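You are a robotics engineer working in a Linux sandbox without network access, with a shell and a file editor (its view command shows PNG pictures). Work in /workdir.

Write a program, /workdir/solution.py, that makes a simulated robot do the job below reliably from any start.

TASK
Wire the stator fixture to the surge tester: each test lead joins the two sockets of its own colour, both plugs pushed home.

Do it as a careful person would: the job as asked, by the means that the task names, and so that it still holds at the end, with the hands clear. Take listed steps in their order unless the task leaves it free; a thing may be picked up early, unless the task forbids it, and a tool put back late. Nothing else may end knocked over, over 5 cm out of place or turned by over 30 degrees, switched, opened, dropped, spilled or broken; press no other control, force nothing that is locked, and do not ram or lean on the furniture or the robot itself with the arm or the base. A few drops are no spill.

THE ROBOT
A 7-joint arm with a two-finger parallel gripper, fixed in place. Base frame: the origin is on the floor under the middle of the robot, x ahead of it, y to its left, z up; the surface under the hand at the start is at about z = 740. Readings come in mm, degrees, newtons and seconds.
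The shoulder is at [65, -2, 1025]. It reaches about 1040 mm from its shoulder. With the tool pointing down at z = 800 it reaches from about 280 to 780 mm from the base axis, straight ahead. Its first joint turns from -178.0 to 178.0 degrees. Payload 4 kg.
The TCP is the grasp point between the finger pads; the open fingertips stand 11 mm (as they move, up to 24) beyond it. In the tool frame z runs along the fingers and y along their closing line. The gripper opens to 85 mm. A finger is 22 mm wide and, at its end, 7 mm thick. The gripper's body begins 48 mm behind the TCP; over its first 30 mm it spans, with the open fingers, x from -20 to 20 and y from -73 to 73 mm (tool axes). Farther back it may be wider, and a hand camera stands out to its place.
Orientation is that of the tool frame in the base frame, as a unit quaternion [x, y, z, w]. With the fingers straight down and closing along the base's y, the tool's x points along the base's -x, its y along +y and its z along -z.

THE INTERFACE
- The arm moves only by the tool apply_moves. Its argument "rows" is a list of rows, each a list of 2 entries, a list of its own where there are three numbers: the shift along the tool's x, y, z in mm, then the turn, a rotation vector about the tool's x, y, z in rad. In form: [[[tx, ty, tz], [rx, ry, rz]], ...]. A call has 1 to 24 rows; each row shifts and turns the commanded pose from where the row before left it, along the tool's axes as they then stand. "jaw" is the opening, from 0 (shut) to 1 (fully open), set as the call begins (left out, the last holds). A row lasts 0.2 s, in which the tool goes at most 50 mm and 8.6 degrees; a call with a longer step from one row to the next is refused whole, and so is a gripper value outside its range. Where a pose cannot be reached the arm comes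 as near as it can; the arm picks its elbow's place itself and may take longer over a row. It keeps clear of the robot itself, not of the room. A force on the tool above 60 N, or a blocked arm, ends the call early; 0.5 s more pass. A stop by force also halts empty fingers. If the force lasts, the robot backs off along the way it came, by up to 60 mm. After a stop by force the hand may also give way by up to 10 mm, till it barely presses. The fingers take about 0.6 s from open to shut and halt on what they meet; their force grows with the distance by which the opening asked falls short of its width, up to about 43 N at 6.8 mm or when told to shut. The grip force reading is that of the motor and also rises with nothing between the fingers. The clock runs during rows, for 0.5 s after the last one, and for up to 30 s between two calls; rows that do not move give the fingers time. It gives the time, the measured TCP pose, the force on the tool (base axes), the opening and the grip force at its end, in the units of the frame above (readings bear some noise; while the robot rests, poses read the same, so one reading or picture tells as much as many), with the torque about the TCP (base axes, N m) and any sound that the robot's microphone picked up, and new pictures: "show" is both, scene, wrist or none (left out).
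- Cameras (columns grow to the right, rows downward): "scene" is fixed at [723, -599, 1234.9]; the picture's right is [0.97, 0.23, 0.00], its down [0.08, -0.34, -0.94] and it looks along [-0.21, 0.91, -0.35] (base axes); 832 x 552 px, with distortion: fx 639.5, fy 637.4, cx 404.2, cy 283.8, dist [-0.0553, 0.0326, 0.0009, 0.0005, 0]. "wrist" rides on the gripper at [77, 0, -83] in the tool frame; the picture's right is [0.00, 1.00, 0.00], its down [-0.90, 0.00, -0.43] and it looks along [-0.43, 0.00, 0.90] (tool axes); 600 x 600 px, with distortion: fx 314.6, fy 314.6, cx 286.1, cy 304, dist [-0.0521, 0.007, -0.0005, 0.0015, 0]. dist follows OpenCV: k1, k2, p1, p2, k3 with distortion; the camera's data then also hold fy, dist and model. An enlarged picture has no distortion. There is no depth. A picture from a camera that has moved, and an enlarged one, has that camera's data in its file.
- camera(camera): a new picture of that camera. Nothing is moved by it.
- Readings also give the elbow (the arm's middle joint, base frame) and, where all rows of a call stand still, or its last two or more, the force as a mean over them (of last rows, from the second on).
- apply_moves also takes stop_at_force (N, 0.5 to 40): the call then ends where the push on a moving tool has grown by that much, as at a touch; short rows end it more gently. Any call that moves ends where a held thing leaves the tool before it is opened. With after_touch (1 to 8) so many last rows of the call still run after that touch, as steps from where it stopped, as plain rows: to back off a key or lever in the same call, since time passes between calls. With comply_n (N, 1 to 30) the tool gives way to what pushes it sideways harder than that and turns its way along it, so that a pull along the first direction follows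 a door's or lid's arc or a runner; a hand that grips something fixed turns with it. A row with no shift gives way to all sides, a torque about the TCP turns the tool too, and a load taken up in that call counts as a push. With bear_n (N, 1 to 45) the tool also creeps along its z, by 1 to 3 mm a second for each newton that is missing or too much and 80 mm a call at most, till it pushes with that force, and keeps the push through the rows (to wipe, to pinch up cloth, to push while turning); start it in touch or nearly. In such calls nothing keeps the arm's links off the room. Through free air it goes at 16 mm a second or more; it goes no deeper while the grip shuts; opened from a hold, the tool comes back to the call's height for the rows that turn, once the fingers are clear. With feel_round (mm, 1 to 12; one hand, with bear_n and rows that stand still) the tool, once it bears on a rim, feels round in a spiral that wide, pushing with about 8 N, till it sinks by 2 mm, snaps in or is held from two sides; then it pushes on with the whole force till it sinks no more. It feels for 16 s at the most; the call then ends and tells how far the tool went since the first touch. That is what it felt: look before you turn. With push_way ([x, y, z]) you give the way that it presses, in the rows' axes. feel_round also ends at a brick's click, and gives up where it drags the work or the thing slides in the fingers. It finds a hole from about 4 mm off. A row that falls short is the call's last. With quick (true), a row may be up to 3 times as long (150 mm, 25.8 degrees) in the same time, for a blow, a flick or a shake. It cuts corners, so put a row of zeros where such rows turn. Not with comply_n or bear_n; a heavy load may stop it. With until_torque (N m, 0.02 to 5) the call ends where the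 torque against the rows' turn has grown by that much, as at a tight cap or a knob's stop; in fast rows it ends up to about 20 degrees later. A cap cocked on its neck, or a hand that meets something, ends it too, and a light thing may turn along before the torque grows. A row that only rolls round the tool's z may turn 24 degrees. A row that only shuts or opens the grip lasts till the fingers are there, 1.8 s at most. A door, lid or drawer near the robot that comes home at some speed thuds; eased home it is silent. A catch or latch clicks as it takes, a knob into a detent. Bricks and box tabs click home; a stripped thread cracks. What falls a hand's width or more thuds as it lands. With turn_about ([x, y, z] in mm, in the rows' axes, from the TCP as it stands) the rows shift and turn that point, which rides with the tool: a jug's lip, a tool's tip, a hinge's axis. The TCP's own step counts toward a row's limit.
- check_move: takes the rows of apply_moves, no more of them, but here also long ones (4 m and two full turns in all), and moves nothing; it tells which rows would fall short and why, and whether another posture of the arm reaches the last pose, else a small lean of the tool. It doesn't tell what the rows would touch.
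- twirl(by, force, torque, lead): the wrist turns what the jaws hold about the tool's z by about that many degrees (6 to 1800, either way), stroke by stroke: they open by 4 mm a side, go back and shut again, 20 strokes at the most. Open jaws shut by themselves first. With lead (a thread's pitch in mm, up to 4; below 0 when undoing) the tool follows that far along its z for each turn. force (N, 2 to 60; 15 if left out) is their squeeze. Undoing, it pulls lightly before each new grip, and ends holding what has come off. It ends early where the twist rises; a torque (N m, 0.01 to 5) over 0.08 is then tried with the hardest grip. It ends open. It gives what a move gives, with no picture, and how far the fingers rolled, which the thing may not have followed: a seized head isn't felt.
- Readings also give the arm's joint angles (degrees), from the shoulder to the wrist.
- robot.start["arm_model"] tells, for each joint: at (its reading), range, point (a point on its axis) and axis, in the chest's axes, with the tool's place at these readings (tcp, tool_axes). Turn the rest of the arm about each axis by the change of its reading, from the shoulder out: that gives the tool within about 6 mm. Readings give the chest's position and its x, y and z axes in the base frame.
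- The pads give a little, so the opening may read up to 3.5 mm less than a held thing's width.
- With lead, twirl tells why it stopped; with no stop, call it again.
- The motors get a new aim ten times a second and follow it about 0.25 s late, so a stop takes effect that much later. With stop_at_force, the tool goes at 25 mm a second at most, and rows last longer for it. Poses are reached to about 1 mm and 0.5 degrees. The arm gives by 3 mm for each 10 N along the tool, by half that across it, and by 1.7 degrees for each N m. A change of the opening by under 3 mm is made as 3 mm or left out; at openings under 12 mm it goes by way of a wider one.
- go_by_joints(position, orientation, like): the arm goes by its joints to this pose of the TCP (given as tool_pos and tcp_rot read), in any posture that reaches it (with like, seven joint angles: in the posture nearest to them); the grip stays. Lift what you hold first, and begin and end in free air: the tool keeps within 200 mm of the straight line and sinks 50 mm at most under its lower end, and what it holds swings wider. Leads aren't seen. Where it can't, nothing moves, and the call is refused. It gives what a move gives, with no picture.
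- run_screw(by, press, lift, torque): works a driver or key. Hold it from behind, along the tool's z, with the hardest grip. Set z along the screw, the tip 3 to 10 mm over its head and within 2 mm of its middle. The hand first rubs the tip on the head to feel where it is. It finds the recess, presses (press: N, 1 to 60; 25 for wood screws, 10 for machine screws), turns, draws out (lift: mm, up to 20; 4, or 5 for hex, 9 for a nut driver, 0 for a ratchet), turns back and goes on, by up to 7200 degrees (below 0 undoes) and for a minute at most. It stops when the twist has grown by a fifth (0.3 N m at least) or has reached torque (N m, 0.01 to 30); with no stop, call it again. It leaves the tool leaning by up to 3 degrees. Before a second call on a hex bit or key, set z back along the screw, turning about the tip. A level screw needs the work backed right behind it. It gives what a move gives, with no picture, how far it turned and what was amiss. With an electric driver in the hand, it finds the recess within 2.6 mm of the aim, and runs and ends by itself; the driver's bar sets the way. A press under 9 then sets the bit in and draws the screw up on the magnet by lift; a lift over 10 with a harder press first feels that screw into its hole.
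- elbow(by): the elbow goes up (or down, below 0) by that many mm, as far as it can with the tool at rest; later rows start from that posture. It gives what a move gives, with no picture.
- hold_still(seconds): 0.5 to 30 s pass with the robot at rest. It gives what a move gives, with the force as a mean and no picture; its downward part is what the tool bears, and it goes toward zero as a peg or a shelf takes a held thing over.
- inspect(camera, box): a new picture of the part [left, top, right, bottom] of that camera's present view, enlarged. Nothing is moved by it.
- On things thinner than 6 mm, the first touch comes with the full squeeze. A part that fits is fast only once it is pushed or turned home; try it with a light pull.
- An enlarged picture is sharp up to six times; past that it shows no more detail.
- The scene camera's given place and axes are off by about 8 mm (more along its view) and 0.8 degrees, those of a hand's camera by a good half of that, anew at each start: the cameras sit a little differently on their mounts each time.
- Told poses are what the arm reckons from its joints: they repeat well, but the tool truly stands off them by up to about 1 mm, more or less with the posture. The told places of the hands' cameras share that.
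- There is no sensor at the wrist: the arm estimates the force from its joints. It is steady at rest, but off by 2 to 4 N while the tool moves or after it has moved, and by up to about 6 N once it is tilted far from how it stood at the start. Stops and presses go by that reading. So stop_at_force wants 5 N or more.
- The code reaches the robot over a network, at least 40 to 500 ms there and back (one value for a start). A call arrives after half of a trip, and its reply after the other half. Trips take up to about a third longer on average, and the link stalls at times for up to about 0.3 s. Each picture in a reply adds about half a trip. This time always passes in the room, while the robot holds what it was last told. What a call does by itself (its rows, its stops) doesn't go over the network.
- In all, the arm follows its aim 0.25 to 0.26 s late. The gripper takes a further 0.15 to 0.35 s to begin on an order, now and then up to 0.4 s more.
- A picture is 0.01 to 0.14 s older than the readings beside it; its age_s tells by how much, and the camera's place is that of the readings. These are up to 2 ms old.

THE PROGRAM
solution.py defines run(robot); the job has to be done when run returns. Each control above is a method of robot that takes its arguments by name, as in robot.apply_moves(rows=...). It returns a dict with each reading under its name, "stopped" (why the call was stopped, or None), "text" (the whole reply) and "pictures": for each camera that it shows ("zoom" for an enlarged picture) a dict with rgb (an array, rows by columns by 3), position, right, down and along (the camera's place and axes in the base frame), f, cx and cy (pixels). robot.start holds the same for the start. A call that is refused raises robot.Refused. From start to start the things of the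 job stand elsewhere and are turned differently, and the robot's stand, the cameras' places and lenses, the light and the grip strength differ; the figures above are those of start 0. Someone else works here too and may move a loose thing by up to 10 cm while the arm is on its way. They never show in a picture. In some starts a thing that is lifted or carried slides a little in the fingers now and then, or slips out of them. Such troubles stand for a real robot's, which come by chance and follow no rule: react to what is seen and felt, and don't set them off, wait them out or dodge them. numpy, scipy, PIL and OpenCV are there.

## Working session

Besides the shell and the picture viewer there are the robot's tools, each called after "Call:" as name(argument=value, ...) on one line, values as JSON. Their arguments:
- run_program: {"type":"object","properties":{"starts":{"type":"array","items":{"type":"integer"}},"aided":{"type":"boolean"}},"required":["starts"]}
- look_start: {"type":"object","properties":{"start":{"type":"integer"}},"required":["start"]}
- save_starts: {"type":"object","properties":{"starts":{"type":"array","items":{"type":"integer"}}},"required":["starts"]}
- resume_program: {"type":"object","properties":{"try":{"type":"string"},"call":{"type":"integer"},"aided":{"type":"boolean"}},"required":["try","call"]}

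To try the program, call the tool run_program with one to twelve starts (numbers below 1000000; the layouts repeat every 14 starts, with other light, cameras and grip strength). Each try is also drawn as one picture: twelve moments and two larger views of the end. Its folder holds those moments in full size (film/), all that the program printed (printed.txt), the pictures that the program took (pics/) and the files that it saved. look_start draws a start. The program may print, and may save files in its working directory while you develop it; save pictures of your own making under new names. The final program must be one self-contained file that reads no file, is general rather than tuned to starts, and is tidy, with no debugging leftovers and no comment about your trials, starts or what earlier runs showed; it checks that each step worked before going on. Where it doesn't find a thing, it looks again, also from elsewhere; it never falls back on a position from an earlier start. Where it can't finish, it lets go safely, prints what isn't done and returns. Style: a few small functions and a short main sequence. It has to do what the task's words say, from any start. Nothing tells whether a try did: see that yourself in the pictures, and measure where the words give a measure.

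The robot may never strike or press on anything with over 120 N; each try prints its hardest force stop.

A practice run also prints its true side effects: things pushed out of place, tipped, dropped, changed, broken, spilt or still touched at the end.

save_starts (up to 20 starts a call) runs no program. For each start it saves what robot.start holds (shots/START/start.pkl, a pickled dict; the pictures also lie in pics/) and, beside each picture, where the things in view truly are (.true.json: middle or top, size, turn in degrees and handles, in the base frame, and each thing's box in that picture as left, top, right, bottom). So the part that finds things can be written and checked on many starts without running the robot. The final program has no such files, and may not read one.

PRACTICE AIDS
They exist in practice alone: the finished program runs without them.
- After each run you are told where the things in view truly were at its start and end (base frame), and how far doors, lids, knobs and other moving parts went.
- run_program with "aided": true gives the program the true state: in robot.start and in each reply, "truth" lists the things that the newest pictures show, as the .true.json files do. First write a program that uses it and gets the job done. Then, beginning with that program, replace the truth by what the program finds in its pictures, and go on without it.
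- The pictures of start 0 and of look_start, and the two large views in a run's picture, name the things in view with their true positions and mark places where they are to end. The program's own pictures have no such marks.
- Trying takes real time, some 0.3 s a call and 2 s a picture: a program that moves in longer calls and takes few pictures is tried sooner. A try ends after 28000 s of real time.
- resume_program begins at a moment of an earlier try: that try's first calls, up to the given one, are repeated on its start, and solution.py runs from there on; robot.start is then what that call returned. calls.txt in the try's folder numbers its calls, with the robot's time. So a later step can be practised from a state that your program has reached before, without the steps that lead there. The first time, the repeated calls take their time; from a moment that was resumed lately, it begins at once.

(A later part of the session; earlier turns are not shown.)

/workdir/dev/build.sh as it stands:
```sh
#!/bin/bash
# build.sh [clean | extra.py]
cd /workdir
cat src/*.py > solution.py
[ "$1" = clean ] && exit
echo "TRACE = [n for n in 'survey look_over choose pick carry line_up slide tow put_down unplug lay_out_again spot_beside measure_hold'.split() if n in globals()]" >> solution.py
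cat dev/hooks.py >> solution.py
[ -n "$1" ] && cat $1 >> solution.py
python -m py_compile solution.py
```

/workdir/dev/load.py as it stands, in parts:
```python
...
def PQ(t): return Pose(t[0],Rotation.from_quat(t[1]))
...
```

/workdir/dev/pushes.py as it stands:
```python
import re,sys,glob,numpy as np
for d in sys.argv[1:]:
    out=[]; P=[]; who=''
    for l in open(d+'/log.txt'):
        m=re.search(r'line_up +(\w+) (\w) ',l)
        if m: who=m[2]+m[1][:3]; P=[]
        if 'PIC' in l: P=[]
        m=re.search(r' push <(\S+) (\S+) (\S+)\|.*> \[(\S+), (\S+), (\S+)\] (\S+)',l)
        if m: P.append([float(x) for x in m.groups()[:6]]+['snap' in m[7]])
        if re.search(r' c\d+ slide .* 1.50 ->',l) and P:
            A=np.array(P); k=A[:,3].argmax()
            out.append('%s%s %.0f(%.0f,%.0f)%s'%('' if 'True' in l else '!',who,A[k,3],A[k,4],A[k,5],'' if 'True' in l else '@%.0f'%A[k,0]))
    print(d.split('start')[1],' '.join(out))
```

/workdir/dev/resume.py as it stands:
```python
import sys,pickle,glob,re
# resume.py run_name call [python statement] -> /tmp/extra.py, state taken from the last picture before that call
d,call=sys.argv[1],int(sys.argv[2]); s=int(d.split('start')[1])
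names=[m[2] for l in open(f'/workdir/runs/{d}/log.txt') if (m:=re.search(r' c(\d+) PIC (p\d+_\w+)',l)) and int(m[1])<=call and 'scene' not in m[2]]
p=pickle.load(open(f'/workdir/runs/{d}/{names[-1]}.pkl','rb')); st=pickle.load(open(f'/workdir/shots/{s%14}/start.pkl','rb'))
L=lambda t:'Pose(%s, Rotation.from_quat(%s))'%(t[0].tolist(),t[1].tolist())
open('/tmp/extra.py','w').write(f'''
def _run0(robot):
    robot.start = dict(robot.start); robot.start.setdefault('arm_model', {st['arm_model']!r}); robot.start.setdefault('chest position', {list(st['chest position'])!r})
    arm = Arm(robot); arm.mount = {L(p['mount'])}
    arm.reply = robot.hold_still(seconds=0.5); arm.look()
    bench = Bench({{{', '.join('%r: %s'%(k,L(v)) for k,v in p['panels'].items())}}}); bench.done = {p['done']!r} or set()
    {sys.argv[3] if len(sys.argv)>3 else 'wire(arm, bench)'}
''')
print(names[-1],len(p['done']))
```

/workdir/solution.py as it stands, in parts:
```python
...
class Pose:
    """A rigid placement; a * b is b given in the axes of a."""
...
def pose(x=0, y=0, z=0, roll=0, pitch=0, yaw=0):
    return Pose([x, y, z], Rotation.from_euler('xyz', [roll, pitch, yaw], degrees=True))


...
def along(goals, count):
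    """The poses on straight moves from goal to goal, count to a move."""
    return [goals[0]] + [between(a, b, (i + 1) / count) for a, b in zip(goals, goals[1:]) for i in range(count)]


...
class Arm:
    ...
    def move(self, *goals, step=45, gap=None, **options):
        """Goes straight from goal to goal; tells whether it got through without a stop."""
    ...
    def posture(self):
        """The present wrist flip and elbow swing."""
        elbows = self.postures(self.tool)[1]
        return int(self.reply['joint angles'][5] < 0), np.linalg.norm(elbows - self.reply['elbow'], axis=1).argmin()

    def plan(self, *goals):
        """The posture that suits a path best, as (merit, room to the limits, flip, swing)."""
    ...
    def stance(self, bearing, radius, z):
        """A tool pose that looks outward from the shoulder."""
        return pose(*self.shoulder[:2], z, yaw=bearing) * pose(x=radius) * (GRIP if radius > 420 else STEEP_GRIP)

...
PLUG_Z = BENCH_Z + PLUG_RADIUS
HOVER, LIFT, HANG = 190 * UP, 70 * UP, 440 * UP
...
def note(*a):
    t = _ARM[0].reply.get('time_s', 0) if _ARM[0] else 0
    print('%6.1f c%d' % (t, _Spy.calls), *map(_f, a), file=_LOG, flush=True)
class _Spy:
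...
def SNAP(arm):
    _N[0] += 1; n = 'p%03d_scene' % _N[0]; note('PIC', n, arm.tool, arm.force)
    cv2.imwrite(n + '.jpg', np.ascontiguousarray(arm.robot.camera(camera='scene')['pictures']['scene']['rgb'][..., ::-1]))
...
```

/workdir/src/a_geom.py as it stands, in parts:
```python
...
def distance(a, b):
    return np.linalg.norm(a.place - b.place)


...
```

Call:
run_program(starts=[200,201,202,203,204,205,206,207,208,209,210,211])

```text
start 200: the program ran to its end; ended at 526 s after 387 calls; force stops 0; side effects: none; picture: runs/024_start200/film.png
truly, at the start (base frame, mm): blue test lead middle [135.0, 632.0, 743.0]; blue test plug middle [241.0, 684.0, 746.0], turned -79.0 degrees; blue test plug middle [253.0, 625.0, 746.0], turned -79.0 degrees; green test lead middle [228.0, 335.0, 743.0]; green test plug middle [235.0, 454.0, 746.0], turned -18.0 degrees; green test plug middle [292.0, 435.0, 746.0], turned -18.0 degrees; red test lead middle [323.0, 277.0, 743.0]; red test plug middle [380.0, 379.0, 746.0], turned -43.0 degrees; red test plug middle [425.0, 338.0, 746.0], turned -43.0 degrees; black test lead middle [376.0, 207.0, 743.0]; black test plug middle [468.0, 282.0, 746.0], turned -67.0 degrees; black test plug middle [492.0, 227.0, 746.0], turned -67.0 degrees; yellow test lead middle [662.0, 54.0, 743.0]; yellow test plug middle [653.0, 172.0, 746.0], turned -11.0 degrees; yellow test plug middle [712.0, 161.0, 746.0], turned -11.0 degrees; surge tester middle [423.0, 518.0, 815.0], turned -45.0 degrees
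truly, at the end (base frame, mm): blue test lead middle [366.0, 330.0, 779.0]; blue test plug middle [481.0, 356.0, 788.0], turned -47.0 degrees; blue test plug middle [389.0, 445.0, 788.0], turned -35.0 degrees; green test lead middle [436.0, 278.0, 769.0]; green test plug middle [554.0, 277.0, 788.0], turned -47.0 degrees; green test plug middle [448.0, 404.0, 788.0], turned -35.0 degrees; red test lead middle [357.0, 343.0, 768.0]; red test plug middle [330.0, 487.0, 788.0], turned -35.0 degrees; red test plug middle [505.0, 329.0, 788.0], turned -46.0 degrees; black test lead middle [434.0, 269.0, 764.0]; black test plug middle [419.0, 425.0, 788.0], turned -35.0 degrees; black test plug middle [579.0, 251.0, 788.0], turned -47.0 degrees; yellow test lead middle [391.0, 323.0, 775.0]; yellow test plug middle [530.0, 304.0, 788.0], turned -47.0 degrees; yellow test plug middle [360.0, 466.0, 788.0], turned -34.0 degrees; stator fixture middle [619.0, 387.0, 781.0], turned -47.0 degrees
END done 10 sim 525.0 real 1284

start 201: the program ran to its end; ended at 692 s after 439 calls; force stops 0; side effects: none; picture: runs/024_start201/film.png
truly, at the start (base frame, mm): blue test lead middle [405.0, 59.0, 743.0]; blue test plug middle [485.0, 147.0, 746.0], turned -57.0 degrees; blue test plug middle [517.0, 96.0, 746.0], turned -57.0 degrees; green test lead middle [342.0, -92.0, 743.0]; green test plug middle [435.0, -19.0, 746.0], turned -66.0 degrees; green test plug middle [459.0, -74.0, 746.0], turned -66.0 degrees; red test lead middle [328.0, -187.0, 743.0]; red test plug middle [430.0, -127.0, 746.0], turned -74.0 degrees; red test plug middle [446.0, -185.0, 746.0], turned -74.0 degrees; black test lead middle [253.0, -285.0, 742.0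]; black test plug middle [370.0, -270.0, 746.0], turned -97.0 degrees; black test plug middle [363.0, -329.0, 746.0], turned -97.0 degrees; yellow test lead middle [422.0, -563.0, 743.0]; yellow test plug middle [540.0, -567.0, 746.0], turned -107.0 degrees; yellow test plug middle [523.0, -624.0, 746.0], turned -107.0 degrees; surge tester middle [615.0, -133.0, 815.0], turned -90.0 degrees
truly, at the end (base frame, mm): blue test lead middle [437.0, -210.0, 772.0]; blue test plug middle [509.0, -303.0, 788.0], turned -88.0 degrees; blue test plug middle [545.0, -134.0, 788.0], turned -89.0 degrees; green test lead middle [455.0, -301.0, 774.0]; green test plug middle [515.0, -411.0, 788.0], turned -88.0 degrees; green test plug middle [545.0, -206.0, 788.0], turned -89.0 degrees; red test lead middle [449.0, -198.0, 763.0]; red test plug middle [544.0, -62.0, 788.0], turned -89.0 degrees; red test plug middle [511.0, -339.0, 788.0], turned -88.0 degrees; black test lead middle [448.0, -307.0, 767.0]; black test plug middle [544.0, -170.0, 788.0], turned -89.0 degrees; black test plug middle [517.0, -447.0, 788.0], turned -88.0 degrees; yellow test lead middle [450.0, -237.0, 777.0]; yellow test plug middle [513.0, -375.0, 788.0], turned -88.0 degrees; yellow test plug middle [545.0, -98.0, 788.0], turned -89.0 degrees; stator fixture middle [635.0, -369.0, 781.0], turned -87.0 degrees
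Trying again: the move was cut short.
END done 10 sim 691.4 real 1381

start 202: the program ran to its end; ended at 865 s after 532 calls; force stops 0; side effects: none; picture: runs/024_start202/film.png
truly, at the start (base frame, mm): blue test lead middle [161.0, 407.0, 741.0]; blue test plug middle [208.0, 514.0, 746.0], turned -39.0 degrees; blue test plug middle [256.0, 478.0, 747.0], turned -40.0 degrees; green test lead middle [244.0, 468.0, 751.0]; green test plug middle [316.0, 563.0, 746.0], turned -73.0 degrees; green test plug middle [334.0, 506.0, 746.0], turned -73.0 degrees; red test lead middle [325.0, 384.0, 743.0]; red test plug middle [388.0, 483.0, 746.0], turned -47.0 degrees; red test plug middle [429.0, 439.0, 746.0], turned -47.0 degrees; black test lead middle [416.0, 218.0, 743.0]; black test plug middle [452.0, 331.0, 746.0], turned -32.0 degrees; black test plug middle [503.0, 299.0, 746.0], turned -32.0 degrees; yellow test lead middle [583.0, 19.0, 743.0]; yellow test plug middle [605.0, 136.0, 746.0], turned -25.0 degrees; yellow test plug middle [659.0, 110.0, 746.0], turned -25.0 degrees
truly, at the end (base frame, mm): blue test lead middle [429.0, 408.0, 769.0]; blue test plug middle [443.0, 538.0, 788.0], turned -45.0 degrees; blue test plug middle [540.0, 401.0, 788.0], turned 135.0 degrees; green test lead middle [498.0, 360.0, 770.0]; green test plug middle [614.0, 322.0, 788.0], turned -47.0 degrees; green test plug middle [494.0, 487.0, 788.0], turned -45.0 degrees; red test lead middle [418.0, 427.0, 764.0]; red test plug middle [392.0, 589.0, 788.0], turned -44.0 degrees; red test plug middle [565.0, 375.0, 788.0], turned -47.0 degrees; black test lead middle [490.0, 348.0, 767.0]; black test plug middle [468.0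, 512.0, 788.0], turned -44.0 degrees; black test plug middle [639.0, 297.0, 788.0], turned -47.0 degrees; yellow test lead middle [446.0, 405.0, 778.0]; yellow test plug middle [590.0, 349.0, 788.0], turned -47.0 degrees; yellow test plug middle [418.0, 563.0, 788.0], turned -45.0 degrees; stator fixture middle [678.0, 432.0, 781.0], turned -47.0 degrees
Trying again: the fingers do not hold the barrel.
END done 10 sim 864.1 real 1749

start 203: the program ran to its end; ended at 525 s after 393 calls; force stops 0; side effects: none; picture: runs/024_start203/film.png
truly, at the start (base frame, mm): blue test lead middle [286.0, 517.0, 743.0]; blue test plug middle [329.0, 627.0, 746.0], turned -36.0 degrees; blue test plug middle [378.0, 592.0, 746.0], turned -36.0 degrees; green test lead middle [282.0, 386.0, 743.0]; green test plug middle [339.0, 490.0, 746.0], turned -44.0 degrees; green test plug middle [383.0, 448.0, 746.0], turned -44.0 degrees; red test lead middle [422.0, 218.0, 743.0]; red test plug middle [470.0, 325.0, 746.0], turned -39.0 degrees; red test plug middle [517.0, 288.0, 746.0], turned -39.0 degrees; black test lead middle [521.0, 41.0, 743.0]; black test plug middle [595.0, 133.0, 746.0], turned -53.0 degrees; black test plug middle [631.0, 85.0, 746.0], turned -53.0 degrees; yellow test lead middle [646.0, -13.0, 743.0]; yellow test plug middle [730.0, 71.0, 746.0], turned -60.0 degrees; yellow test plug middle [760.0, 19.0, 746.0], turned -60.0 degrees
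truly, at the end (base frame, mm): blue test lead middle [503.0, 272.0, 776.0]; blue test plug middle [631.0, 267.0, 788.0], turned -54.0 degrees; blue test plug middle [513.0, 396.0, 788.0], turned -45.0 degrees; green test lead middle [565.0, 211.0, 772.0]; green test plug middle [695.0, 180.0, 788.0], turned -55.0 degrees; green test plug middle [565.0, 346.0, 788.0], turned -44.0 degrees; red test lead middle [496.0, 289.0, 764.0]; red test plug middle [463.0, 447.0, 788.0], turned -44.0 degrees; red test plug middle [652.0, 237.0, 788.0], turned -54.0 degrees; black test lead middle [564.0, 208.0, 765.0]; black test plug middle [540.0, 371.0, 788.0], turned -44.0 degrees; black test plug middle [716.0, 151.0, 788.0], turned -54.0 degrees; yellow test lead middle [524.0, 265.0, 776.0]; yellow test plug middle [673.0, 209.0, 788.0], turned -54.0 degrees; yellow test plug middle [488.0, 421.0, 788.0], turned -45.0 degrees; stator fixture middle [772.0, 280.0, 781.0], turned -54.0 degrees
END done 10 sim 525.0 real 1128

start 204: the program ran to its end; ended at 728 s after 488 calls; force stops 0; side effects: none; picture: runs/024_start204/film.png
truly, at the start (base frame, mm): blue test lead middle [212.0, 641.0, 743.0]; blue test plug middle [298.0, 722.0, 746.0], turned -62.0 degrees; blue test plug middle [327.0, 669.0, 746.0], turned -62.0 degrees; green test lead middle [269.0, 400.0, 743.0]; green test plug middle [339.0, 496.0, 746.0], turned -51.0 degrees; green test plug middle [377.0, 449.0, 746.0], turned -51.0 degrees; red test lead middle [360.0, 364.0, 743.0]; red test plug middle [448.0, 443.0, 746.0], turned -63.0 degrees; red test plug middle [475.0, 389.0, 746.0], turned -63.0 degrees; black test lead middle [524.0, 126.0, 743.0];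 black test plug middle [528.0, 244.0, 746.0], turned -17.0 degrees; black test plug middle [586.0, 227.0, 746.0], turned -17.0 degrees; yellow test lead middle [685.0, 154.0, 743.0]; yellow test plug middle [793.0, 203.0, 746.0], turned -80.0 degrees; yellow test plug middle [803.0, 143.0, 746.0], turned -80.0 degrees
truly, at the end (base frame, mm): blue test lead middle [473.0, 397.0, 777.0]; blue test plug middle [599.0, 419.0, 788.0], turned -64.0 degrees; blue test plug middle [478.0, 502.0, 788.0], turned -45.0 degrees; green test lead middle [527.0, 344.0, 768.0]; green test plug middle [530.0, 452.0, 788.0], turned -45.0 degrees; green test plug middle [647.0, 322.0, 788.0], turned -64.0 degrees; red test lead middle [459.0, 404.0, 763.0]; red test plug middle [428.0, 554.0, 788.0], turned -44.0 degrees; red test plug middle [614.0, 387.0, 788.0], turned -64.0 degrees; black test lead middle [523.0, 339.0, 772.0]; black test plug middle [662.0, 290.0, 788.0], turned -64.0 degrees; black test plug middle [504.0, 477.0, 788.0], turned -44.0 degrees; yellow test lead middle [477.0, 384.0, 773.0]; yellow test plug middle [631.0, 355.0, 788.0], turned -64.0 degrees; yellow test plug middle [453.0, 528.0, 788.0], turned -45.0 degrees; stator fixture middle [740.0, 408.0, 781.0], turned -64.0 degrees
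END done 10 sim 726.5 real 1608

start 205: the program ran to its end; ended at 778 s after 517 calls; force stops 0; side effects: none; picture: runs/024_start205/film.png
truly, at the start (base frame, mm): blue test lead middle [387.0, 186.0, 743.0]; blue test plug middle [501.0, 216.0, 746.0], turned -90.0 degrees; blue test plug middle [501.0, 156.0, 746.0], turned -90.0 degrees; green test lead middle [373.0, -34.0, 743.0]; green test plug middle [470.0, 32.0, 746.0], turned -70.0 degrees; green test plug middle [490.0, -24.0, 746.0], turned -70.0 degrees; red test lead middle [328.0, -58.0, 744.0]; red test plug middle [444.0, -73.0, 747.0], turned -112.0 degrees; red test plug middle [420.0, -135.0, 746.0], turned -115.0 degrees; black test lead middle [368.0, -354.0, 743.0]; black test plug middle [486.0, -357.0, 746.0], turned -107.0 degrees; black test plug middle [469.0, -415.0, 746.0], turned -107.0 degrees; yellow test lead middle [356.0, -463.0, 743.0]; yellow test plug middle [471.0, -489.0, 746.0], turned -118.0 degrees; yellow test plug middle [444.0, -542.0, 746.0], turned -118.0 degrees; surge tester middle [615.0, -83.0, 815.0], turned -90.0 degrees
truly, at the end (base frame, mm): blue test lead middle [469.0, -176.0, 779.0]; blue test plug middle [577.0, -258.0, 788.0], turned -99.0 degrees; blue test plug middle [543.0, -83.0, 788.0], turned -90.0 degrees; green test lead middle [472.0, -260.0, 775.0]; green test plug middle [544.0, -155.0, 788.0], turned -90.0 degrees; green test plug middle [560.0, -364.0, 788.0], turned 80.0 degrees; red test lead middle [476.0, -152.0, 767.0]; red test plug middle [544.0, -11.0, 788.0], turned -89.0 degrees; red test plug middle [572.0, -293.0, 788.0], turned -100.0 degrees; black test lead middle [476.0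, -257.0, 769.0]; black test plug middle [554.0, -399.0, 788.0], turned -100.0 degrees; black test plug middle [543.0, -119.0, 788.0], turned -90.0 degrees; yellow test lead middle [480.0, -187.0, 785.0]; yellow test plug middle [566.0, -328.0, 788.0], turned -100.0 degrees; yellow test plug middle [544.0, -47.0, 788.0], turned -89.0 degrees; surge tester middle [615.0, -83.0, 815.0], turned -90.0 degrees
END done 10 sim 777.6 real 1690

start 206: the program ran to its end; ended at 729 s after 491 calls; force stops 0; side effects: none; picture: runs/024_start206/film.png
truly, at the start (base frame, mm): blue test lead middle [141.0, 578.0, 743.0]; blue test plug middle [195.0, 683.0, 746.0], turned -42.0 degrees; blue test plug middle [240.0, 642.0, 746.0], turned -42.0 degrees; green test lead middle [192.0, 410.0, 743.0]; green test plug middle [236.0, 520.0, 746.0], turned -37.0 degrees; green test plug middle [284.0, 484.0, 746.0], turned -37.0 degrees; red test lead middle [310.0, 304.0, 743.0]; red test plug middle [321.0, 421.0, 746.0], turned -20.0 degrees; red test plug middle [378.0, 401.0, 746.0], turned -20.0 degrees; black test lead middle [383.0, 151.0, 743.0]; black test plug middle [485.0, 212.0, 746.0], turned -74.0 degrees; black test plug middle [501.0, 154.0, 746.0], turned -74.0 degrees; yellow test lead middle [483.0, 87.0, 743.0]; yellow test plug middle [578.0, 158.0, 746.0], turned -68.0 degrees; yellow test plug middle [600.0, 103.0, 746.0], turned -68.0 degrees; surge tester middle [423.0, 518.0, 815.0], turned -45.0 degrees
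truly, at the end (base frame, mm): blue test lead middle [368.0, 348.0, 779.0]; blue test plug middle [496.0, 359.0, 788.0], turned -53.0 degrees; blue test plug middle [373.0, 467.0, 788.0], turned -45.0 degrees; green test lead middle [439.0, 290.0, 773.0]; green test plug middle [423.0, 416.0, 788.0], turned -44.0 degrees; green test plug middle [562.0, 273.0, 788.0], turned 127.0 degrees; red test lead middle [358.0, 366.0, 765.0]; red test plug middle [322.0, 518.0, 788.0], turned -44.0 degrees; red test plug middle [518.0, 330.0, 788.0], turned -53.0 degrees; black test lead middle [428.0, 297.0, 767.0]; black test plug middle [584.0, 245.0, 788.0], turned -53.0 degrees; black test plug middle [398.0, 442.0, 788.0], turned -45.0 degrees; yellow test lead middle [388.0, 343.0, 778.0]; yellow test plug middle [540.0, 302.0, 788.0], turned -53.0 degrees; yellow test plug middle [348.0, 493.0, 788.0], turned -44.0 degrees; surge tester middle [423.0, 518.0, 815.0], turned -45.0 degrees
Trying again: the plug does not lie as it was seen.
END done 10 sim 728.5 real 1633

start 207: the program ran to its end; ended at 560 s after 406 calls; force stops 0; side effects: none; picture: runs/024_start207/film.png
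truly, at the start (base frame, mm): blue test lead middle [421.0, 35.0, 743.0]; blue test plug middle [532.0, 74.0, 746.0], turned -86.0 degrees; blue test plug middle [537.0, 14.0, 746.0], turned -86.0 degrees; green test lead middle [330.0, -27.0, 743.0]; green test plug middle [447.0, -40.0, 746.0], turned -111.0 degrees; green test plug middle [426.0, -96.0, 746.0], turned -111.0 degrees; red test lead middle [391.0, -250.0, 743.0]; red test plug middle [487.0, -180.0, 746.0], turned -69.0 degrees; red test plug middle [509.0, -236.0, 746.0], turned -69.0 degrees; black test lead middle [325.0, -343.0, 743.0]; black test plug middle [429.0, -287.0, 746.0], turned -77.0 degrees; black test plug middle [443.0, -345.0, 746.0], turned -77.0 degrees; yellow test lead middle [236.0, -501.0, 740.0]; yellow test plug middle [352.0, -478.0, 746.0], turned -93.0 degrees; yellow test plug middle [349.0, -537.0, 746.0], turned -93.0 degrees; surge tester middle [615.0, -133.0, 815.0], turned -90.0 degrees
truly, at the end (base frame, mm): blue test lead middle [491.0, -223.0, 772.0]; blue test plug middle [609.0, -298.0, 788.0], turned -110.0 degrees; blue test plug middle [544.0, -133.0, 788.0], turned -90.0 degrees; green test lead middle [478.0, -301.0, 764.0]; green test plug middle [573.0, -399.0, 788.0], turned -110.0 degrees; green test plug middle [544.0, -205.0, 788.0], turned -90.0 degrees; red test lead middle [487.0, -197.0, 764.0]; red test plug middle [544.0, -61.0, 788.0], turned -90.0 degrees; red test plug middle [597.0, -332.0, 788.0], turned -110.0 degrees; black test lead middle [463.0, -296.0, 765.0]; black test plug middle [543.0, -169.0, 788.0], turned -90.0 degrees; black test plug middle [561.0, -433.0, 788.0], turned -110.0 degrees; yellow test lead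 middle [481.0, -229.0, 778.0]; yellow test plug middle [585.0, -366.0, 788.0], turned -110.0 degrees; yellow test plug middle [544.0, -97.0, 788.0], turned -89.0 degrees; surge tester middle [615.0, -133.0, 815.0], turned -90.0 degrees
END done 10 sim 559.2 real 1205

start 208: the program ran to its end; ended at 664 s after 412 calls; force stops 0; side effects: none; picture: runs/024_start208/film.png
truly, at the start (base frame, mm): blue test lead middle [251.0, 542.0, 743.0]; blue test plug middle [354.0, 598.0, 746.0], turned -76.0 degrees; blue test plug middle [369.0, 540.0, 746.0], turned -76.0 degrees; green test lead middle [278.0, 251.0, 743.0]; green test plug middle [346.0, 348.0, 746.0], turned -50.0 degrees; green test plug middle [384.0, 302.0, 746.0], turned -50.0 degrees; red test lead middle [423.0, 157.0, 743.0]; red test plug middle [454.0, 271.0, 746.0], turned -30.0 degrees; red test plug middle [506.0, 241.0, 746.0], turned -30.0 degrees; black test lead middle [592.0, 15.0, 743.0]; black test plug middle [665.0, 108.0, 746.0], turned -53.0 degrees; black test plug middle [701.0, 61.0, 746.0], turned -53.0 degrees; yellow test lead middle [596.0, -182.0, 741.0]; yellow test plug middle [651.0, -78.0, 746.0], turned -43.0 degrees; yellow test plug middle [695.0, -118.0, 746.0], turned -43.0 degrees
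truly, at the end (base frame, mm): blue test lead middle [511.0, 218.0, 781.0]; blue test plug middle [641.0, 247.0, 788.0], turned -60.0 degrees; blue test plug middle [514.0, 326.0, 788.0], turned -45.0 degrees; green test lead middle [561.0, 168.0, 777.0]; green test plug middle [697.0, 155.0, 788.0], turned -60.0 degrees; green test plug middle [564.0, 274.0, 788.0], turned -45.0 degrees; red test lead middle [495.0, 235.0, 765.0]; red test plug middle [463.0, 377.0, 788.0], turned -45.0 degrees; red test plug middle [660.0, 217.0, 788.0], turned -59.0 degrees; black test lead middle [570.0, 164.0, 771.0]; black test plug middle [715.0, 124.0, 788.0], turned -60.0 degrees; black test plug middle [540.0, 301.0, 788.0], turned -45.0 degrees; yellow test lead middle [526.0, 200.0, 781.0]; yellow test plug middle [679.0, 186.0, 788.0], turned -59.0 degrees; yellow test plug middle [489.0, 351.0, 788.0], turned -44.0 degrees; surge tester middle [564.0, 376.0, 815.0], turned -45.0 degrees
END done 10 sim 662.8 real 1433

start 209: the program ran to its end; ended at 827 s after 516 calls; force stops 0; side effects: none; picture: runs/024_start209/film.png
truly, at the start (base frame, mm): blue test lead middle [122.0, 511.0, 743.0]; blue test plug middle [193.0, 606.0, 746.0], turned -52.0 degrees; blue test plug middle [230.0, 558.0, 746.0], turned -52.0 degrees; green test lead middle [176.0, 385.0, 743.0]; green test plug middle [239.0, 485.0, 746.0], turned -47.0 degrees; green test plug middle [280.0, 441.0, 746.0], turned -47.0 degrees; red test lead middle [235.0, 251.0, 743.0]; red test plug middle [304.0, 352.0, 746.0], turned -48.0 degrees; red test plug middle [340.0, 298.0, 746.0], turned -49.0 degrees; black test lead middle [367.0, 223.0, 743.0]; black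 test plug middle [428.0, 326.0, 746.0], turned -40.0 degrees; black test plug middle [467.0, 284.0, 746.0], turned -46.0 degrees; yellow test lead middle [624.0, 172.0, 743.0]; yellow test plug middle [730.0, 224.0, 746.0], turned -78.0 degrees; yellow test plug middle [742.0, 165.0, 746.0], turned -78.0 degrees
truly, at the end (base frame, mm): blue test lead middle [407.0, 351.0, 770.0]; blue test plug middle [533.0, 393.0, 788.0], turned -48.0 degrees; blue test plug middle [383.0, 457.0, 788.0], turned -39.0 degrees; green test lead middle [478.0, 299.0, 772.0]; green test plug middle [438.0, 411.0, 788.0], turned -39.0 degrees; green test plug middle [605.0, 313.0, 788.0], turned -47.0 degrees; red test lead middle [406.0, 362.0, 774.0]; red test plug middle [326.0, 502.0, 788.0], turned -39.0 degrees; red test plug middle [557.0, 366.0, 788.0], turned -48.0 degrees; black test lead middle [465.0, 292.0, 765.0]; black test plug middle [410.0, 434.0, 788.0], turned -39.0 degrees; black test plug middle [630.0, 287.0, 788.0], turned -48.0 degrees; yellow test lead middle [419.0, 348.0, 785.0]; yellow test plug middle [581.0, 340.0, 788.0], turned -48.0 degrees; yellow test plug middle [354.0, 479.0, 788.0], turned -39.0 degrees; stator fixture middle [671.0, 421.0, 781.0], turned -48.0 degrees
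Trying again: the move was cut short.
Trying again: the plug does not lie as it was seen.
END done 10 sim 826.0 real 1693

start 210: the program ran to its end; ended at 628 s after 445 calls; force stops 0; side effects: none; picture: runs/024_start210/film.png
truly, at the start (base frame, mm): blue test lead middle [242.0, 443.0, 744.0]; blue test plug middle [260.0, 560.0, 746.0], turned -23.0 degrees; blue test plug middle [315.0, 536.0, 746.0], turned -23.0 degrees; green test lead middle [259.0, 373.0, 744.0]; green test plug middle [354.0, 443.0, 747.0], turned -68.0 degrees; green test plug middle [376.0, 388.0, 746.0], turned -68.0 degrees; red test lead middle [381.0, 233.0, 743.0]; red test plug middle [421.0, 344.0, 746.0], turned -34.0 degrees; red test plug middle [470.0, 310.0, 746.0], turned -34.0 degrees; black test lead middle [530.0, 119.0, 743.0]; black test plug middle [598.0, 215.0, 746.0], turned -50.0 degrees; black test plug middle [637.0, 169.0, 746.0], turned -50.0 degrees; yellow test lead middle [736.0, 99.0, 743.0]; yellow test plug middle [845.0, 145.0, 746.0], turned -82.0 degrees; yellow test plug middle [853.0, 86.0, 746.0], turned -82.0 degrees
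truly, at the end (base frame, mm): blue test lead middle [511.0, 316.0, 772.0]; blue test plug middle [624.0, 331.0, 788.0], turned 139.0 degrees; blue test plug middle [479.0, 432.0, 788.0], turned 136.0 degrees; green test lead middle [566.0, 261.0, 774.0]; green test plug middle [704.0, 259.0, 788.0], turned -42.0 degrees; green test plug middle [529.0, 381.0, 788.0], turned -45.0 degrees; red test lead middle [488.0, 336.0, 765.0]; red test plug middle [427.0, 482.0, 788.0], turned -44.0 degrees; red test plug middle [651.0, 307.0, 788.0], turned -42.0 degrees; black test lead middle [568.0, 261.0, 765.0]; black test plug middle [504.0, 407.0, 788.0], turned -45.0 degrees; black test plug middle [732.0, 235.0, 788.0], turned -42.0 degrees; yellow test lead middle [517.0, 312.0, 775.0]; yellow test plug middle [678.0, 283.0, 788.0], turned -42.0 degrees; yellow test plug middle [452.0, 457.0, 788.0], turned -45.0 degrees; stator fixture middle [758.0, 374.0, 781.0], turned -41.0 degrees
END done 10 sim 628.2 real 1478

start 211: the program ran to its end; ended at 903 s after 591 calls; force stops 0; side effects: none; picture: runs/024_start211/film.png
truly, at the start (base frame, mm): blue test lead middle [86.0, 441.0, 744.0]; blue test plug middle [125.0, 557.0, 746.0], turned -30.0 degrees; blue test plug middle [174.0, 513.0, 746.0], turned -36.0 degrees; green test lead middle [149.0, 446.0, 743.0]; green test plug middle [254.0, 498.0, 746.0], turned -80.0 degrees; green test plug middle [269.0, 440.0, 746.0], turned -75.0 degrees; red test lead middle [279.0, 286.0, 743.0]; red test plug middle [348.0, 381.0, 746.0], turned -51.0 degrees; red test plug middle [386.0, 335.0, 746.0], turned -51.0 degrees; black test lead middle [422.0, 103.0, 744.0];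 black test plug middle [481.0, 212.0, 746.0], turned -41.0 degrees; black test plug middle [517.0, 163.0, 746.0], turned -37.0 degrees; yellow test lead middle [420.0, 37.0, 743.0]; yellow test plug middle [527.0, 89.0, 747.0], turned -78.0 degrees; yellow test plug middle [531.0, 47.0, 746.0], turned -68.0 degrees
truly, at the end (base frame, mm): blue test lead middle [382.0, 356.0, 775.0]; blue test plug middle [515.0, 377.0, 788.0], turned -58.0 degrees; blue test plug middle [372.0, 467.0, 788.0], turned -45.0 degrees; green test lead middle [446.0, 296.0, 770.0]; green test plug middle [573.0, 286.0, 788.0], turned -58.0 degrees; green test plug middle [424.0, 416.0, 788.0], turned -45.0 degrees; red test lead middle [369.0, 373.0, 764.0]; red test plug middle [321.0, 518.0, 788.0], turned -44.0 degrees; red test plug middle [535.0, 347.0, 788.0], turned -58.0 degrees; black test lead middle [447.0, 310.0, 772.0]; black test plug middle [592.0, 256.0, 788.0], turned -58.0 degrees; black test plug middle [398.0, 442.0, 788.0], turned -44.0 degrees; yellow test lead middle [393.0, 345.0, 765.0]; yellow test plug middle [347.0, 493.0, 788.0], turned -45.0 degrees; yellow test plug middle [554.0, 317.0, 788.0], turned -58.0 degrees; surge tester middle [423.0, 518.0, 815.0], turned -45.0 degrees
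Trying again: the move was cut short.
Trying again: the fingers do not hold the barrel.
Trying again: the move was cut short.
END done 10 sim 901.9 real 1898
```

```bash
cd /workdir; python dev/pushes.py runs/024_* | sed -E 's/\(-?[0-9]+,-?[0-9]+\)//g; s/[TF][a-z]{3} ([0-9]+)/\1/g'; cat > dev/drift.py <<'EOF'
exec(open('/workdir/dev/load.py').read())
for d in sys.argv[1:]:
    last={}; out=[]
    for f in sorted(glob.glob(d+'/p*.pkl')):
        p=pickle.load(open(f,'rb'))['panels']
        for k,v in (p or {}).items():
            P=PQ(v)
            if k in last and (np.linalg.norm((P.place-last[k].place)[:2])>4.5 or abs(P.heading-last[k].heading)>1.5):
                out.append('%s %s %.0fmm %.1fdeg'%(f.split('/')[-1][:-4],'T' if k[0]=='red' else 'F',distance(P,last[k]),P.heading-last[k].heading))
            last[k]=P
    print(d.split('/')[-1],out)
EOF
python dev/drift.py runs/024_* runs/022_*
```

```text
200 12 15 11 13 15 11 11 13 10 10
201 10 13 12 11 12 13 11 12 11 9
202 13 9 17 11 16 12 10 16 12 10 10 15
203 14 13 14 14 12 14 13 10 11 14
204 11 11 15 13 12 16 12 11 12 11 13
205 13 11 11 8 13 12 16 15 16 13 13 14
206 14 14 14 !13@-17 14 15 13 13 12 13 12 13
207 10 11 11 12 14 13 12 13 12 13
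208 14 13 15 11 11 12 13 11 12 14
209 13 11 15 12 13 13 13 12 14 12 12
210 12 14 13 14 10 9 13 14 13 17 12
211 12 12 13 14 14 11 13 13 12 12 15 10
024_start200 ['p027_pick T 25mm 10.2deg']
024_start201 []
024_start202 []
024_start203 []
024_start204 []
024_start205 []
024_start206 []
024_start207 []
024_start208 ['p006_hover F 6mm -0.8deg']
024_start209 ['p033_read_panel T 13mm 4.7deg']
024_start210 ['p053_read_panel F 5mm -0.7deg']
024_start211 []
022_start100 []
022_start101 []
022_start102 ['p027_pick T 28mm 11.2deg']
022_start103 []
022_start104 ['p015_hover F 8mm -0.3deg']
022_start105 []
022_start106 []
022_start108 []
022_start109 ['p009_pick F 7mm -0.3deg']
022_start111 []
022_start98 []
022_start99 []
```

```bash
cd /workdir; sed -n '/PIC p023/,/PIC p027/p' runs/024_start200/log.txt | grep -vE " push <|  fit" | cut -c1-190; echo; sed -n '/PIC p028/,/PIC p033/p' runs/024_start209/log.txt | grep -vE " push <|  fit" | cut -c1-190 | tail -16
```

```text
 163.9 c134 PIC p023_pick
 169.4 c138 pick   black <476.4 303.7 746.5|0.0 0.0 66.3> <-25.1 0.0 20.8|180.0 25.0 180.0> -> <-13.0 -0.4 29.3|180.0 -24.9 -179.8> J [-19, 89, -92, 116, 102, 70, 148]
 179.8 c140 PIC p024_carry
 179.8 c140 carry   black T <-13.0 -0.4 29.3|180.0 -24.9 -179.8> -> None J 
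 183.1 c142 PIC p025_line_up
 183.1 c142 measure_hold  black <360.8 404.8 808.5|-180.0 25.0 -134.8> <-13.0 -0.4 29.3|180.0 -24.9 -179.8> -> <-13.3 -1.0 31.1|179.7 -29.0 -179.0> J 
 184.8 c143 line_up   black T <-13.0 -0.4 29.3|180.0 -24.9 -179.8> -> [<407.4 450.4 787.8|0.0 -0.0 45.0> <-13.3 -1.0 31.1|179.7 -29.0 -179.0>] J [11, 79, -88, 118, 110, 81, 93]
 195.9 c158   HEARD snap
 197.5 c159 slide  <407.4 450.4 787.8|0.0 -0.0 45.0> <-13.3 -1.0 31.1|179.7 -29.0 -179.0> 1.50 -> [True 1.02 9.12] J 
 202.1 c163 travel SETBACK the move was cut short <275.1 412.8 971.7|-179.6 27.4 -117.5> [11.60 62.10 -108.40 116.10 83.10 84.00 108.40] 17.60
 202.1 c163 look_over SETBACK the move was cut short <275.1 412.8 971.7|-179.6 27.4 -117.5> [11.60 62.10 -108.40 116.10 83.10 84.00 108.40] 17.60
 203.2 c165 travel -> None J [18, 62, -107, 117, 82, 83, 108]
 203.2 c166 PIC p026_hover
 203.2 c166 look_over   [240.24, 465.5, 746.42] -> {green:[<297.5 448.2 746.4|0.0 0.0 72.1> <240.5 466.0 746.4|0.0 0.1 71.9>] blue:[<267.2 629.1 746.4|-0.0 0.0 11.5> <253.2 687.6 746.5|0.0 0
 203.2 c166 choose   green [<297.5 448.2 746.4|0.0 0.0 72.1> <240.5 466.0 746.4|0.0 0.1 71.9>] -> [<297.5 448.2 746.4|0.0 0.0 72.1> T <-25.1 0.0 20.8|180.0 25.0 180.0> [route]] J 
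 206.0 c168 travel -> None J [10, 68, -108, 112, 82, 83, 124]
 207.9 c170 PIC p027_pick

 311.1 c216 PIC p030_hover
 311.1 c216 look_over   [287.87, 451.07, 746.41] -> {green:[<292.8 460.6 746.4|-0.0 -0.0 112.9>] blue:[<238.4 568.0 746.5|-0.0 0.0 40.0> <201.9 613.7 746.5|0.0 -0.0 37.3>] yellow:[]} J 
 311.1 c216 choose   green [<292.8 460.6 746.4|-0.0 -0.0 112.9>] -> [<292.8 460.6 746.4|-0.0 -0.0 112.9> F <-25.1 0.0 20.8|180.0 25.0 180.0> [route]] J 
 313.1 c218   go_by_joints [-13.0, 37.0, -93.0, 105.0, -154.0, -57.0, 29.0] None [-10.40 39.90 -91.00 104.00 -151.10 -57.10 28.00]
 326.3 c219 travel -> None J [4, 48, -77, 98, -143, -52, 26]
 327.9 c221 PIC p031_pick
 339.9 c226 pick   green <292.8 460.6 746.4|-0.0 -0.0 112.9> <-25.1 0.0 20.8|180.0 25.0 180.0> -> <-13.9 -0.3 29.6|180.0 -25.1 179.8> J [-1, 57, -63, 112, -129, -33, 27]
 339.9 c227   STOP apply_moves stopped in row 7: the force on the tool changed by as much as was asked; the commanded pose now lies on the row's line, as far along as the tool got [-2.90 3.0
 347.1 c227 carry SETBACK the move was cut short <432.0 335.0 852.7|179.4 25.4 -99.1> [-6.60 46.30 -57.20 110.40 -135.50 -27.40 9.00] 12.80
 350.5 c230   STOP apply_moves stopped in row 2: the force on the tool changed by as much as was asked; the commanded pose now lies on the row's line, as far along as the tool got [-2.90 2.1
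 356.0 c231 put_down   -> None J 
 362.7 c236   elbow None -46.35 [3.20 33.80 -78.80 115.80 -118.70 -45.90 -55.80]
 364.6 c236 travel -> None J [3, 34, -79, 116, -119, -46, -56]
 364.6 c237 PIC p032_hover
 364.6 c237 look_over   [332.76, 427.08, 786.95] -> {green:[<318.5 361.8 746.4|0.0 -0.1 145.3>] blue:[<238.5 566.9 746.5|0.0 -0.0 40.0> <200.1 612.7 746.4|-0.0 -0.0 38.9>] yellow:[]} J 
 364.6 c238 PIC p033_read_panel
```

```bash
cd /workdir; grep -nE "^ *(159|16[0-5])\b" runs/024_start200/calls.txt | cut -c1-330; echo; grep -E " c227 " runs/024_start209/log.txt | cut -c1-330 | head -2; grep -nE "^ *(21[7-9]|227)\b" runs/024_start209/calls.txt | cut -c1-200; ls runs/024_start200/film runs/024_start200/pics | head -30 | tr '\n' ' '
```

```text
159:159 197.5 s apply_moves
160:160 199.1 s apply_moves
161:161 200.8 s apply_moves
162:162 200.9 s check_move
163:163 202.1 s apply_moves
164:164 202.2 s check_move
165:165 203.2 s apply_moves

 339.9 c227   STOP apply_moves stopped in row 7: the force on the tool changed by as much as was asked; the commanded pose now lies on the row's line, as far along as the tool got [-2.90 3.00 -1.80] [432.00 335.00 852.70]
 347.1 c227 carry SETBACK the move was cut short <432.0 335.0 852.7|179.4 25.4 -99.1> [-6.60 46.30 -57.20 110.40 -135.50 -27.40 9.00] 12.80
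217:217 313.1 s apply_moves
218:218 324.8 s go_by_joints
219:219 326.3 s apply_moves
227:227 347.1 s apply_moves
runs/024_start200/film: 00_0s.png 01_32s.png 02_56s.png 03_74s.png 04_100s.png 05_126s.png 06_163s.png 07_212s.png 08_282s.png 09_331s.png 10_440s.png 11_526s.png  runs/024_start200/pics: 000_scene.json 000_scene.png 000_wrist.json 000_wrist.png 003_wrist.json 003_wrist.png 007_wrist.json 007_wrist.png 012_wrist.json 012_wrist.png 018_wrist.json 018_wrist.png 021_wrist.json 021_wrist.png 025_wrist.json 
```

```bash
cd /workdir; cp solution.py dev/solution_024.py; python dev/resume.py 024_start200 161 "probe_run(arm, bench)"; cat >> /tmp/extra.py <<'EOF'
def probe_run(arm, bench):
    place = np.array([297.5, 448.2, 746.4]); T = [p for p in bench.panels if p[0] == 'red'][0]
    def state(tag):
        tr = [t for t in (_Spy.truth or []) if 'surge' in str(t.get('name'))]
        note('STATE', tag, arm.tool, arm.reply['joint angles'], arm.reply['elbow'], arm.force, tr and (tr[0].get('middle'), tr[0].get('turn')))
    SNAP(arm); state('start')
    x, y, _ = place - arm.shoulder
    tool = arm.stance(np.degrees(np.arctan2(y, x)), np.clip(np.hypot(x, y) - 20, 360, 700), PLUG_Z + HOVER[2])
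    options = [Pose(tool.place, pose(yaw=yaw).turn * tool.turn) for yaw in (0, -20, 20, -40, 40)]
    goal = max(options, key=lambda option: arm.plan(option)[0]); note('STATE goal', goal, arm.plan(goal), arm.posture())
    for g in along([arm.tool, goal], 3)[1:]:
        arm.move(g); SNAP(arm); state('step')
EOF
dev/build.sh /tmp/extra.py
```

```text
p025_line_up 3
```

Call:
resume_program(try="024_start200", call=161, aided=true)

```text
start 200: the program ran to its end; ended at 205 s after 9 calls; force stops 0; side effects: test lead red is still touched; picture: runs/025_start200/film.png
truly, at the start (base frame, mm): blue test lead middle [135.0, 632.0, 743.0]; blue test plug middle [241.0, 684.0, 746.0], turned -79.0 degrees; blue test plug middle [253.0, 625.0, 746.0], turned -79.0 degrees; green test lead middle [228.0, 335.0, 743.0]; green test plug middle [235.0, 454.0, 746.0], turned -18.0 degrees; green test plug middle [292.0, 435.0, 746.0], turned -18.0 degrees; red test lead middle [323.0, 277.0, 743.0]; red test plug middle [380.0, 379.0, 746.0], turned -43.0 degrees; red test plug middle [425.0, 338.0, 746.0], turned -43.0 degrees; black test lead middle [376.0, 207.0, 743.0]; black test plug middle [468.0, 282.0, 746.0], turned -67.0 degrees; black test plug middle [492.0, 227.0, 746.0], turned -67.0 degrees; yellow test lead middle [662.0, 54.0, 743.0]; yellow test plug middle [653.0, 172.0, 746.0], turned -11.0 degrees; yellow test plug middle [712.0, 161.0, 746.0], turned -11.0 degrees; surge tester middle [423.0, 518.0, 815.0], turned -45.0 degrees
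truly, at the end (base frame, mm): blue test lead middle [135.0, 632.0, 743.0]; blue test plug middle [241.0, 684.0, 746.0], turned -79.0 degrees; blue test plug middle [253.0, 625.0, 746.0], turned -79.0 degrees; green test lead middle [228.0, 335.0, 743.0]; green test plug middle [235.0, 454.0, 746.0], turned -18.0 degrees; green test plug middle [292.0, 435.0, 746.0], turned -18.0 degrees; red test lead middle [307.0, 425.0, 873.0]; red test plug middle [274.0, 511.0, 793.0], turned -25.0 degrees; red test plug middle [436.0, 369.0, 792.0], turned -75.0 degrees; black test lead middle [347.0, 305.0, 766.0]; black test plug middle [368.0, 459.0, 790.0], turned -29.0 degrees; black test plug middle [483.0, 268.0, 788.0], turned -65.0 degrees; yellow test lead middle [662.0, 54.0, 743.0]; yellow test plug middle [653.0, 172.0, 746.0], turned -11.0 degrees; yellow test plug middle [712.0, 161.0, 746.0], turned -11.0 degrees; surge tester middle [371.0, 539.0, 816.0], turned -29.0 degrees
END done 3 sim 204.9 real 22
```

```bash
cd /workdir; grep STATE runs/025_start200/log.txt | cut -c1-230; python - <<'EOF'
import cv2,glob,numpy as np
f=sorted(glob.glob('/workdir/runs/025_start200/p*_scene.jpg')); im=[cv2.imread(x) for x in f]
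w=cv2.imread(sorted(glob.glob('/workdir/runs/025_start200/p001*.jpg'))[0])
t=[cv2.resize(i[150:400,220:520],None,fx=1.4,fy=1.4,interpolation=cv2.INTER_CUBIC) for i in im[:2]]+[cv2.resize(w[::-1,::-1],(350,350))]
cv2.imwrite('/workdir/v/m.png',np.clip(np.hstack(t)*1.4,0,255).astype(np.uint8))
EOF
```

```text
 201.9 c3 STATE start <378.1 409.2 942.6|178.3 24.4 -135.6> [7.50 66.40 -101.90 106.90 86.90 84.90 106.70] [441.00 37.10 1198.90] [-0.7, -7.3, -26.4] [None None]
 201.9 c3 STATE goal <276.4 408.3 957.3|-180.0 25.0 -117.9> [33.00 27.80 0 0] [0 0]
 203.0 c5 STATE step <351.4 405.6 946.8|179.5 25.2 -130.6> [7.90 64.80 -102.80 110.60 85.90 84.10 106.90] [436.00 39.10 1210.10] [12.5, -12.7, -25.7] [None None]
 203.9 c7 STATE step <318.9 401.2 947.5|-178.6 24.0 -124.0> [10.00 64.40 -104.70 113.10 84.00 85.90 108.20] [433.00 52.10 1212.10] [23.3, -11.2, -33.4] [None None]
 204.9 c9 STATE step <269.4 415.6 954.5|179.4 25.3 -117.5> [12.80 63.70 -106.80 115.80 83.00 83.50 108.50] [428.10 70.10 1216.90] [16.0, -0.1, -37.3] [None None]
```

View /workdir/v/m.png

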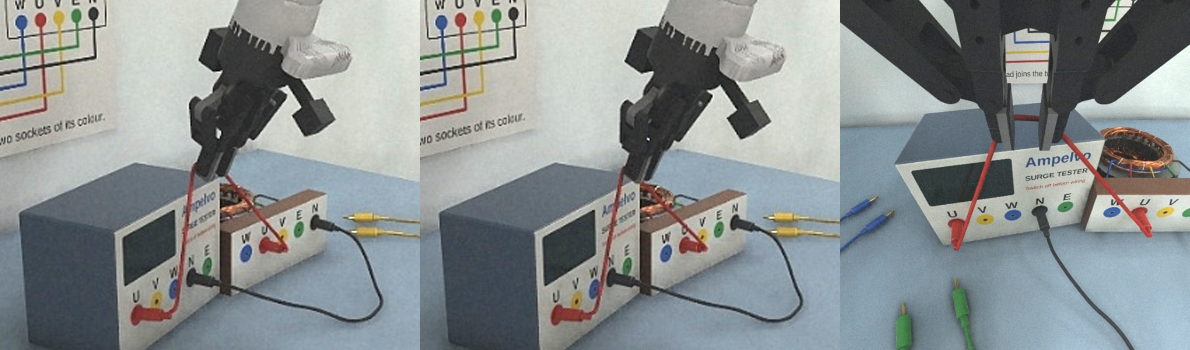

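```bash
cd /workdir; python dev/jm.py 3 440 024_start200:22 24 25 024_start209:30 31 32
```

```text
(no output)
```

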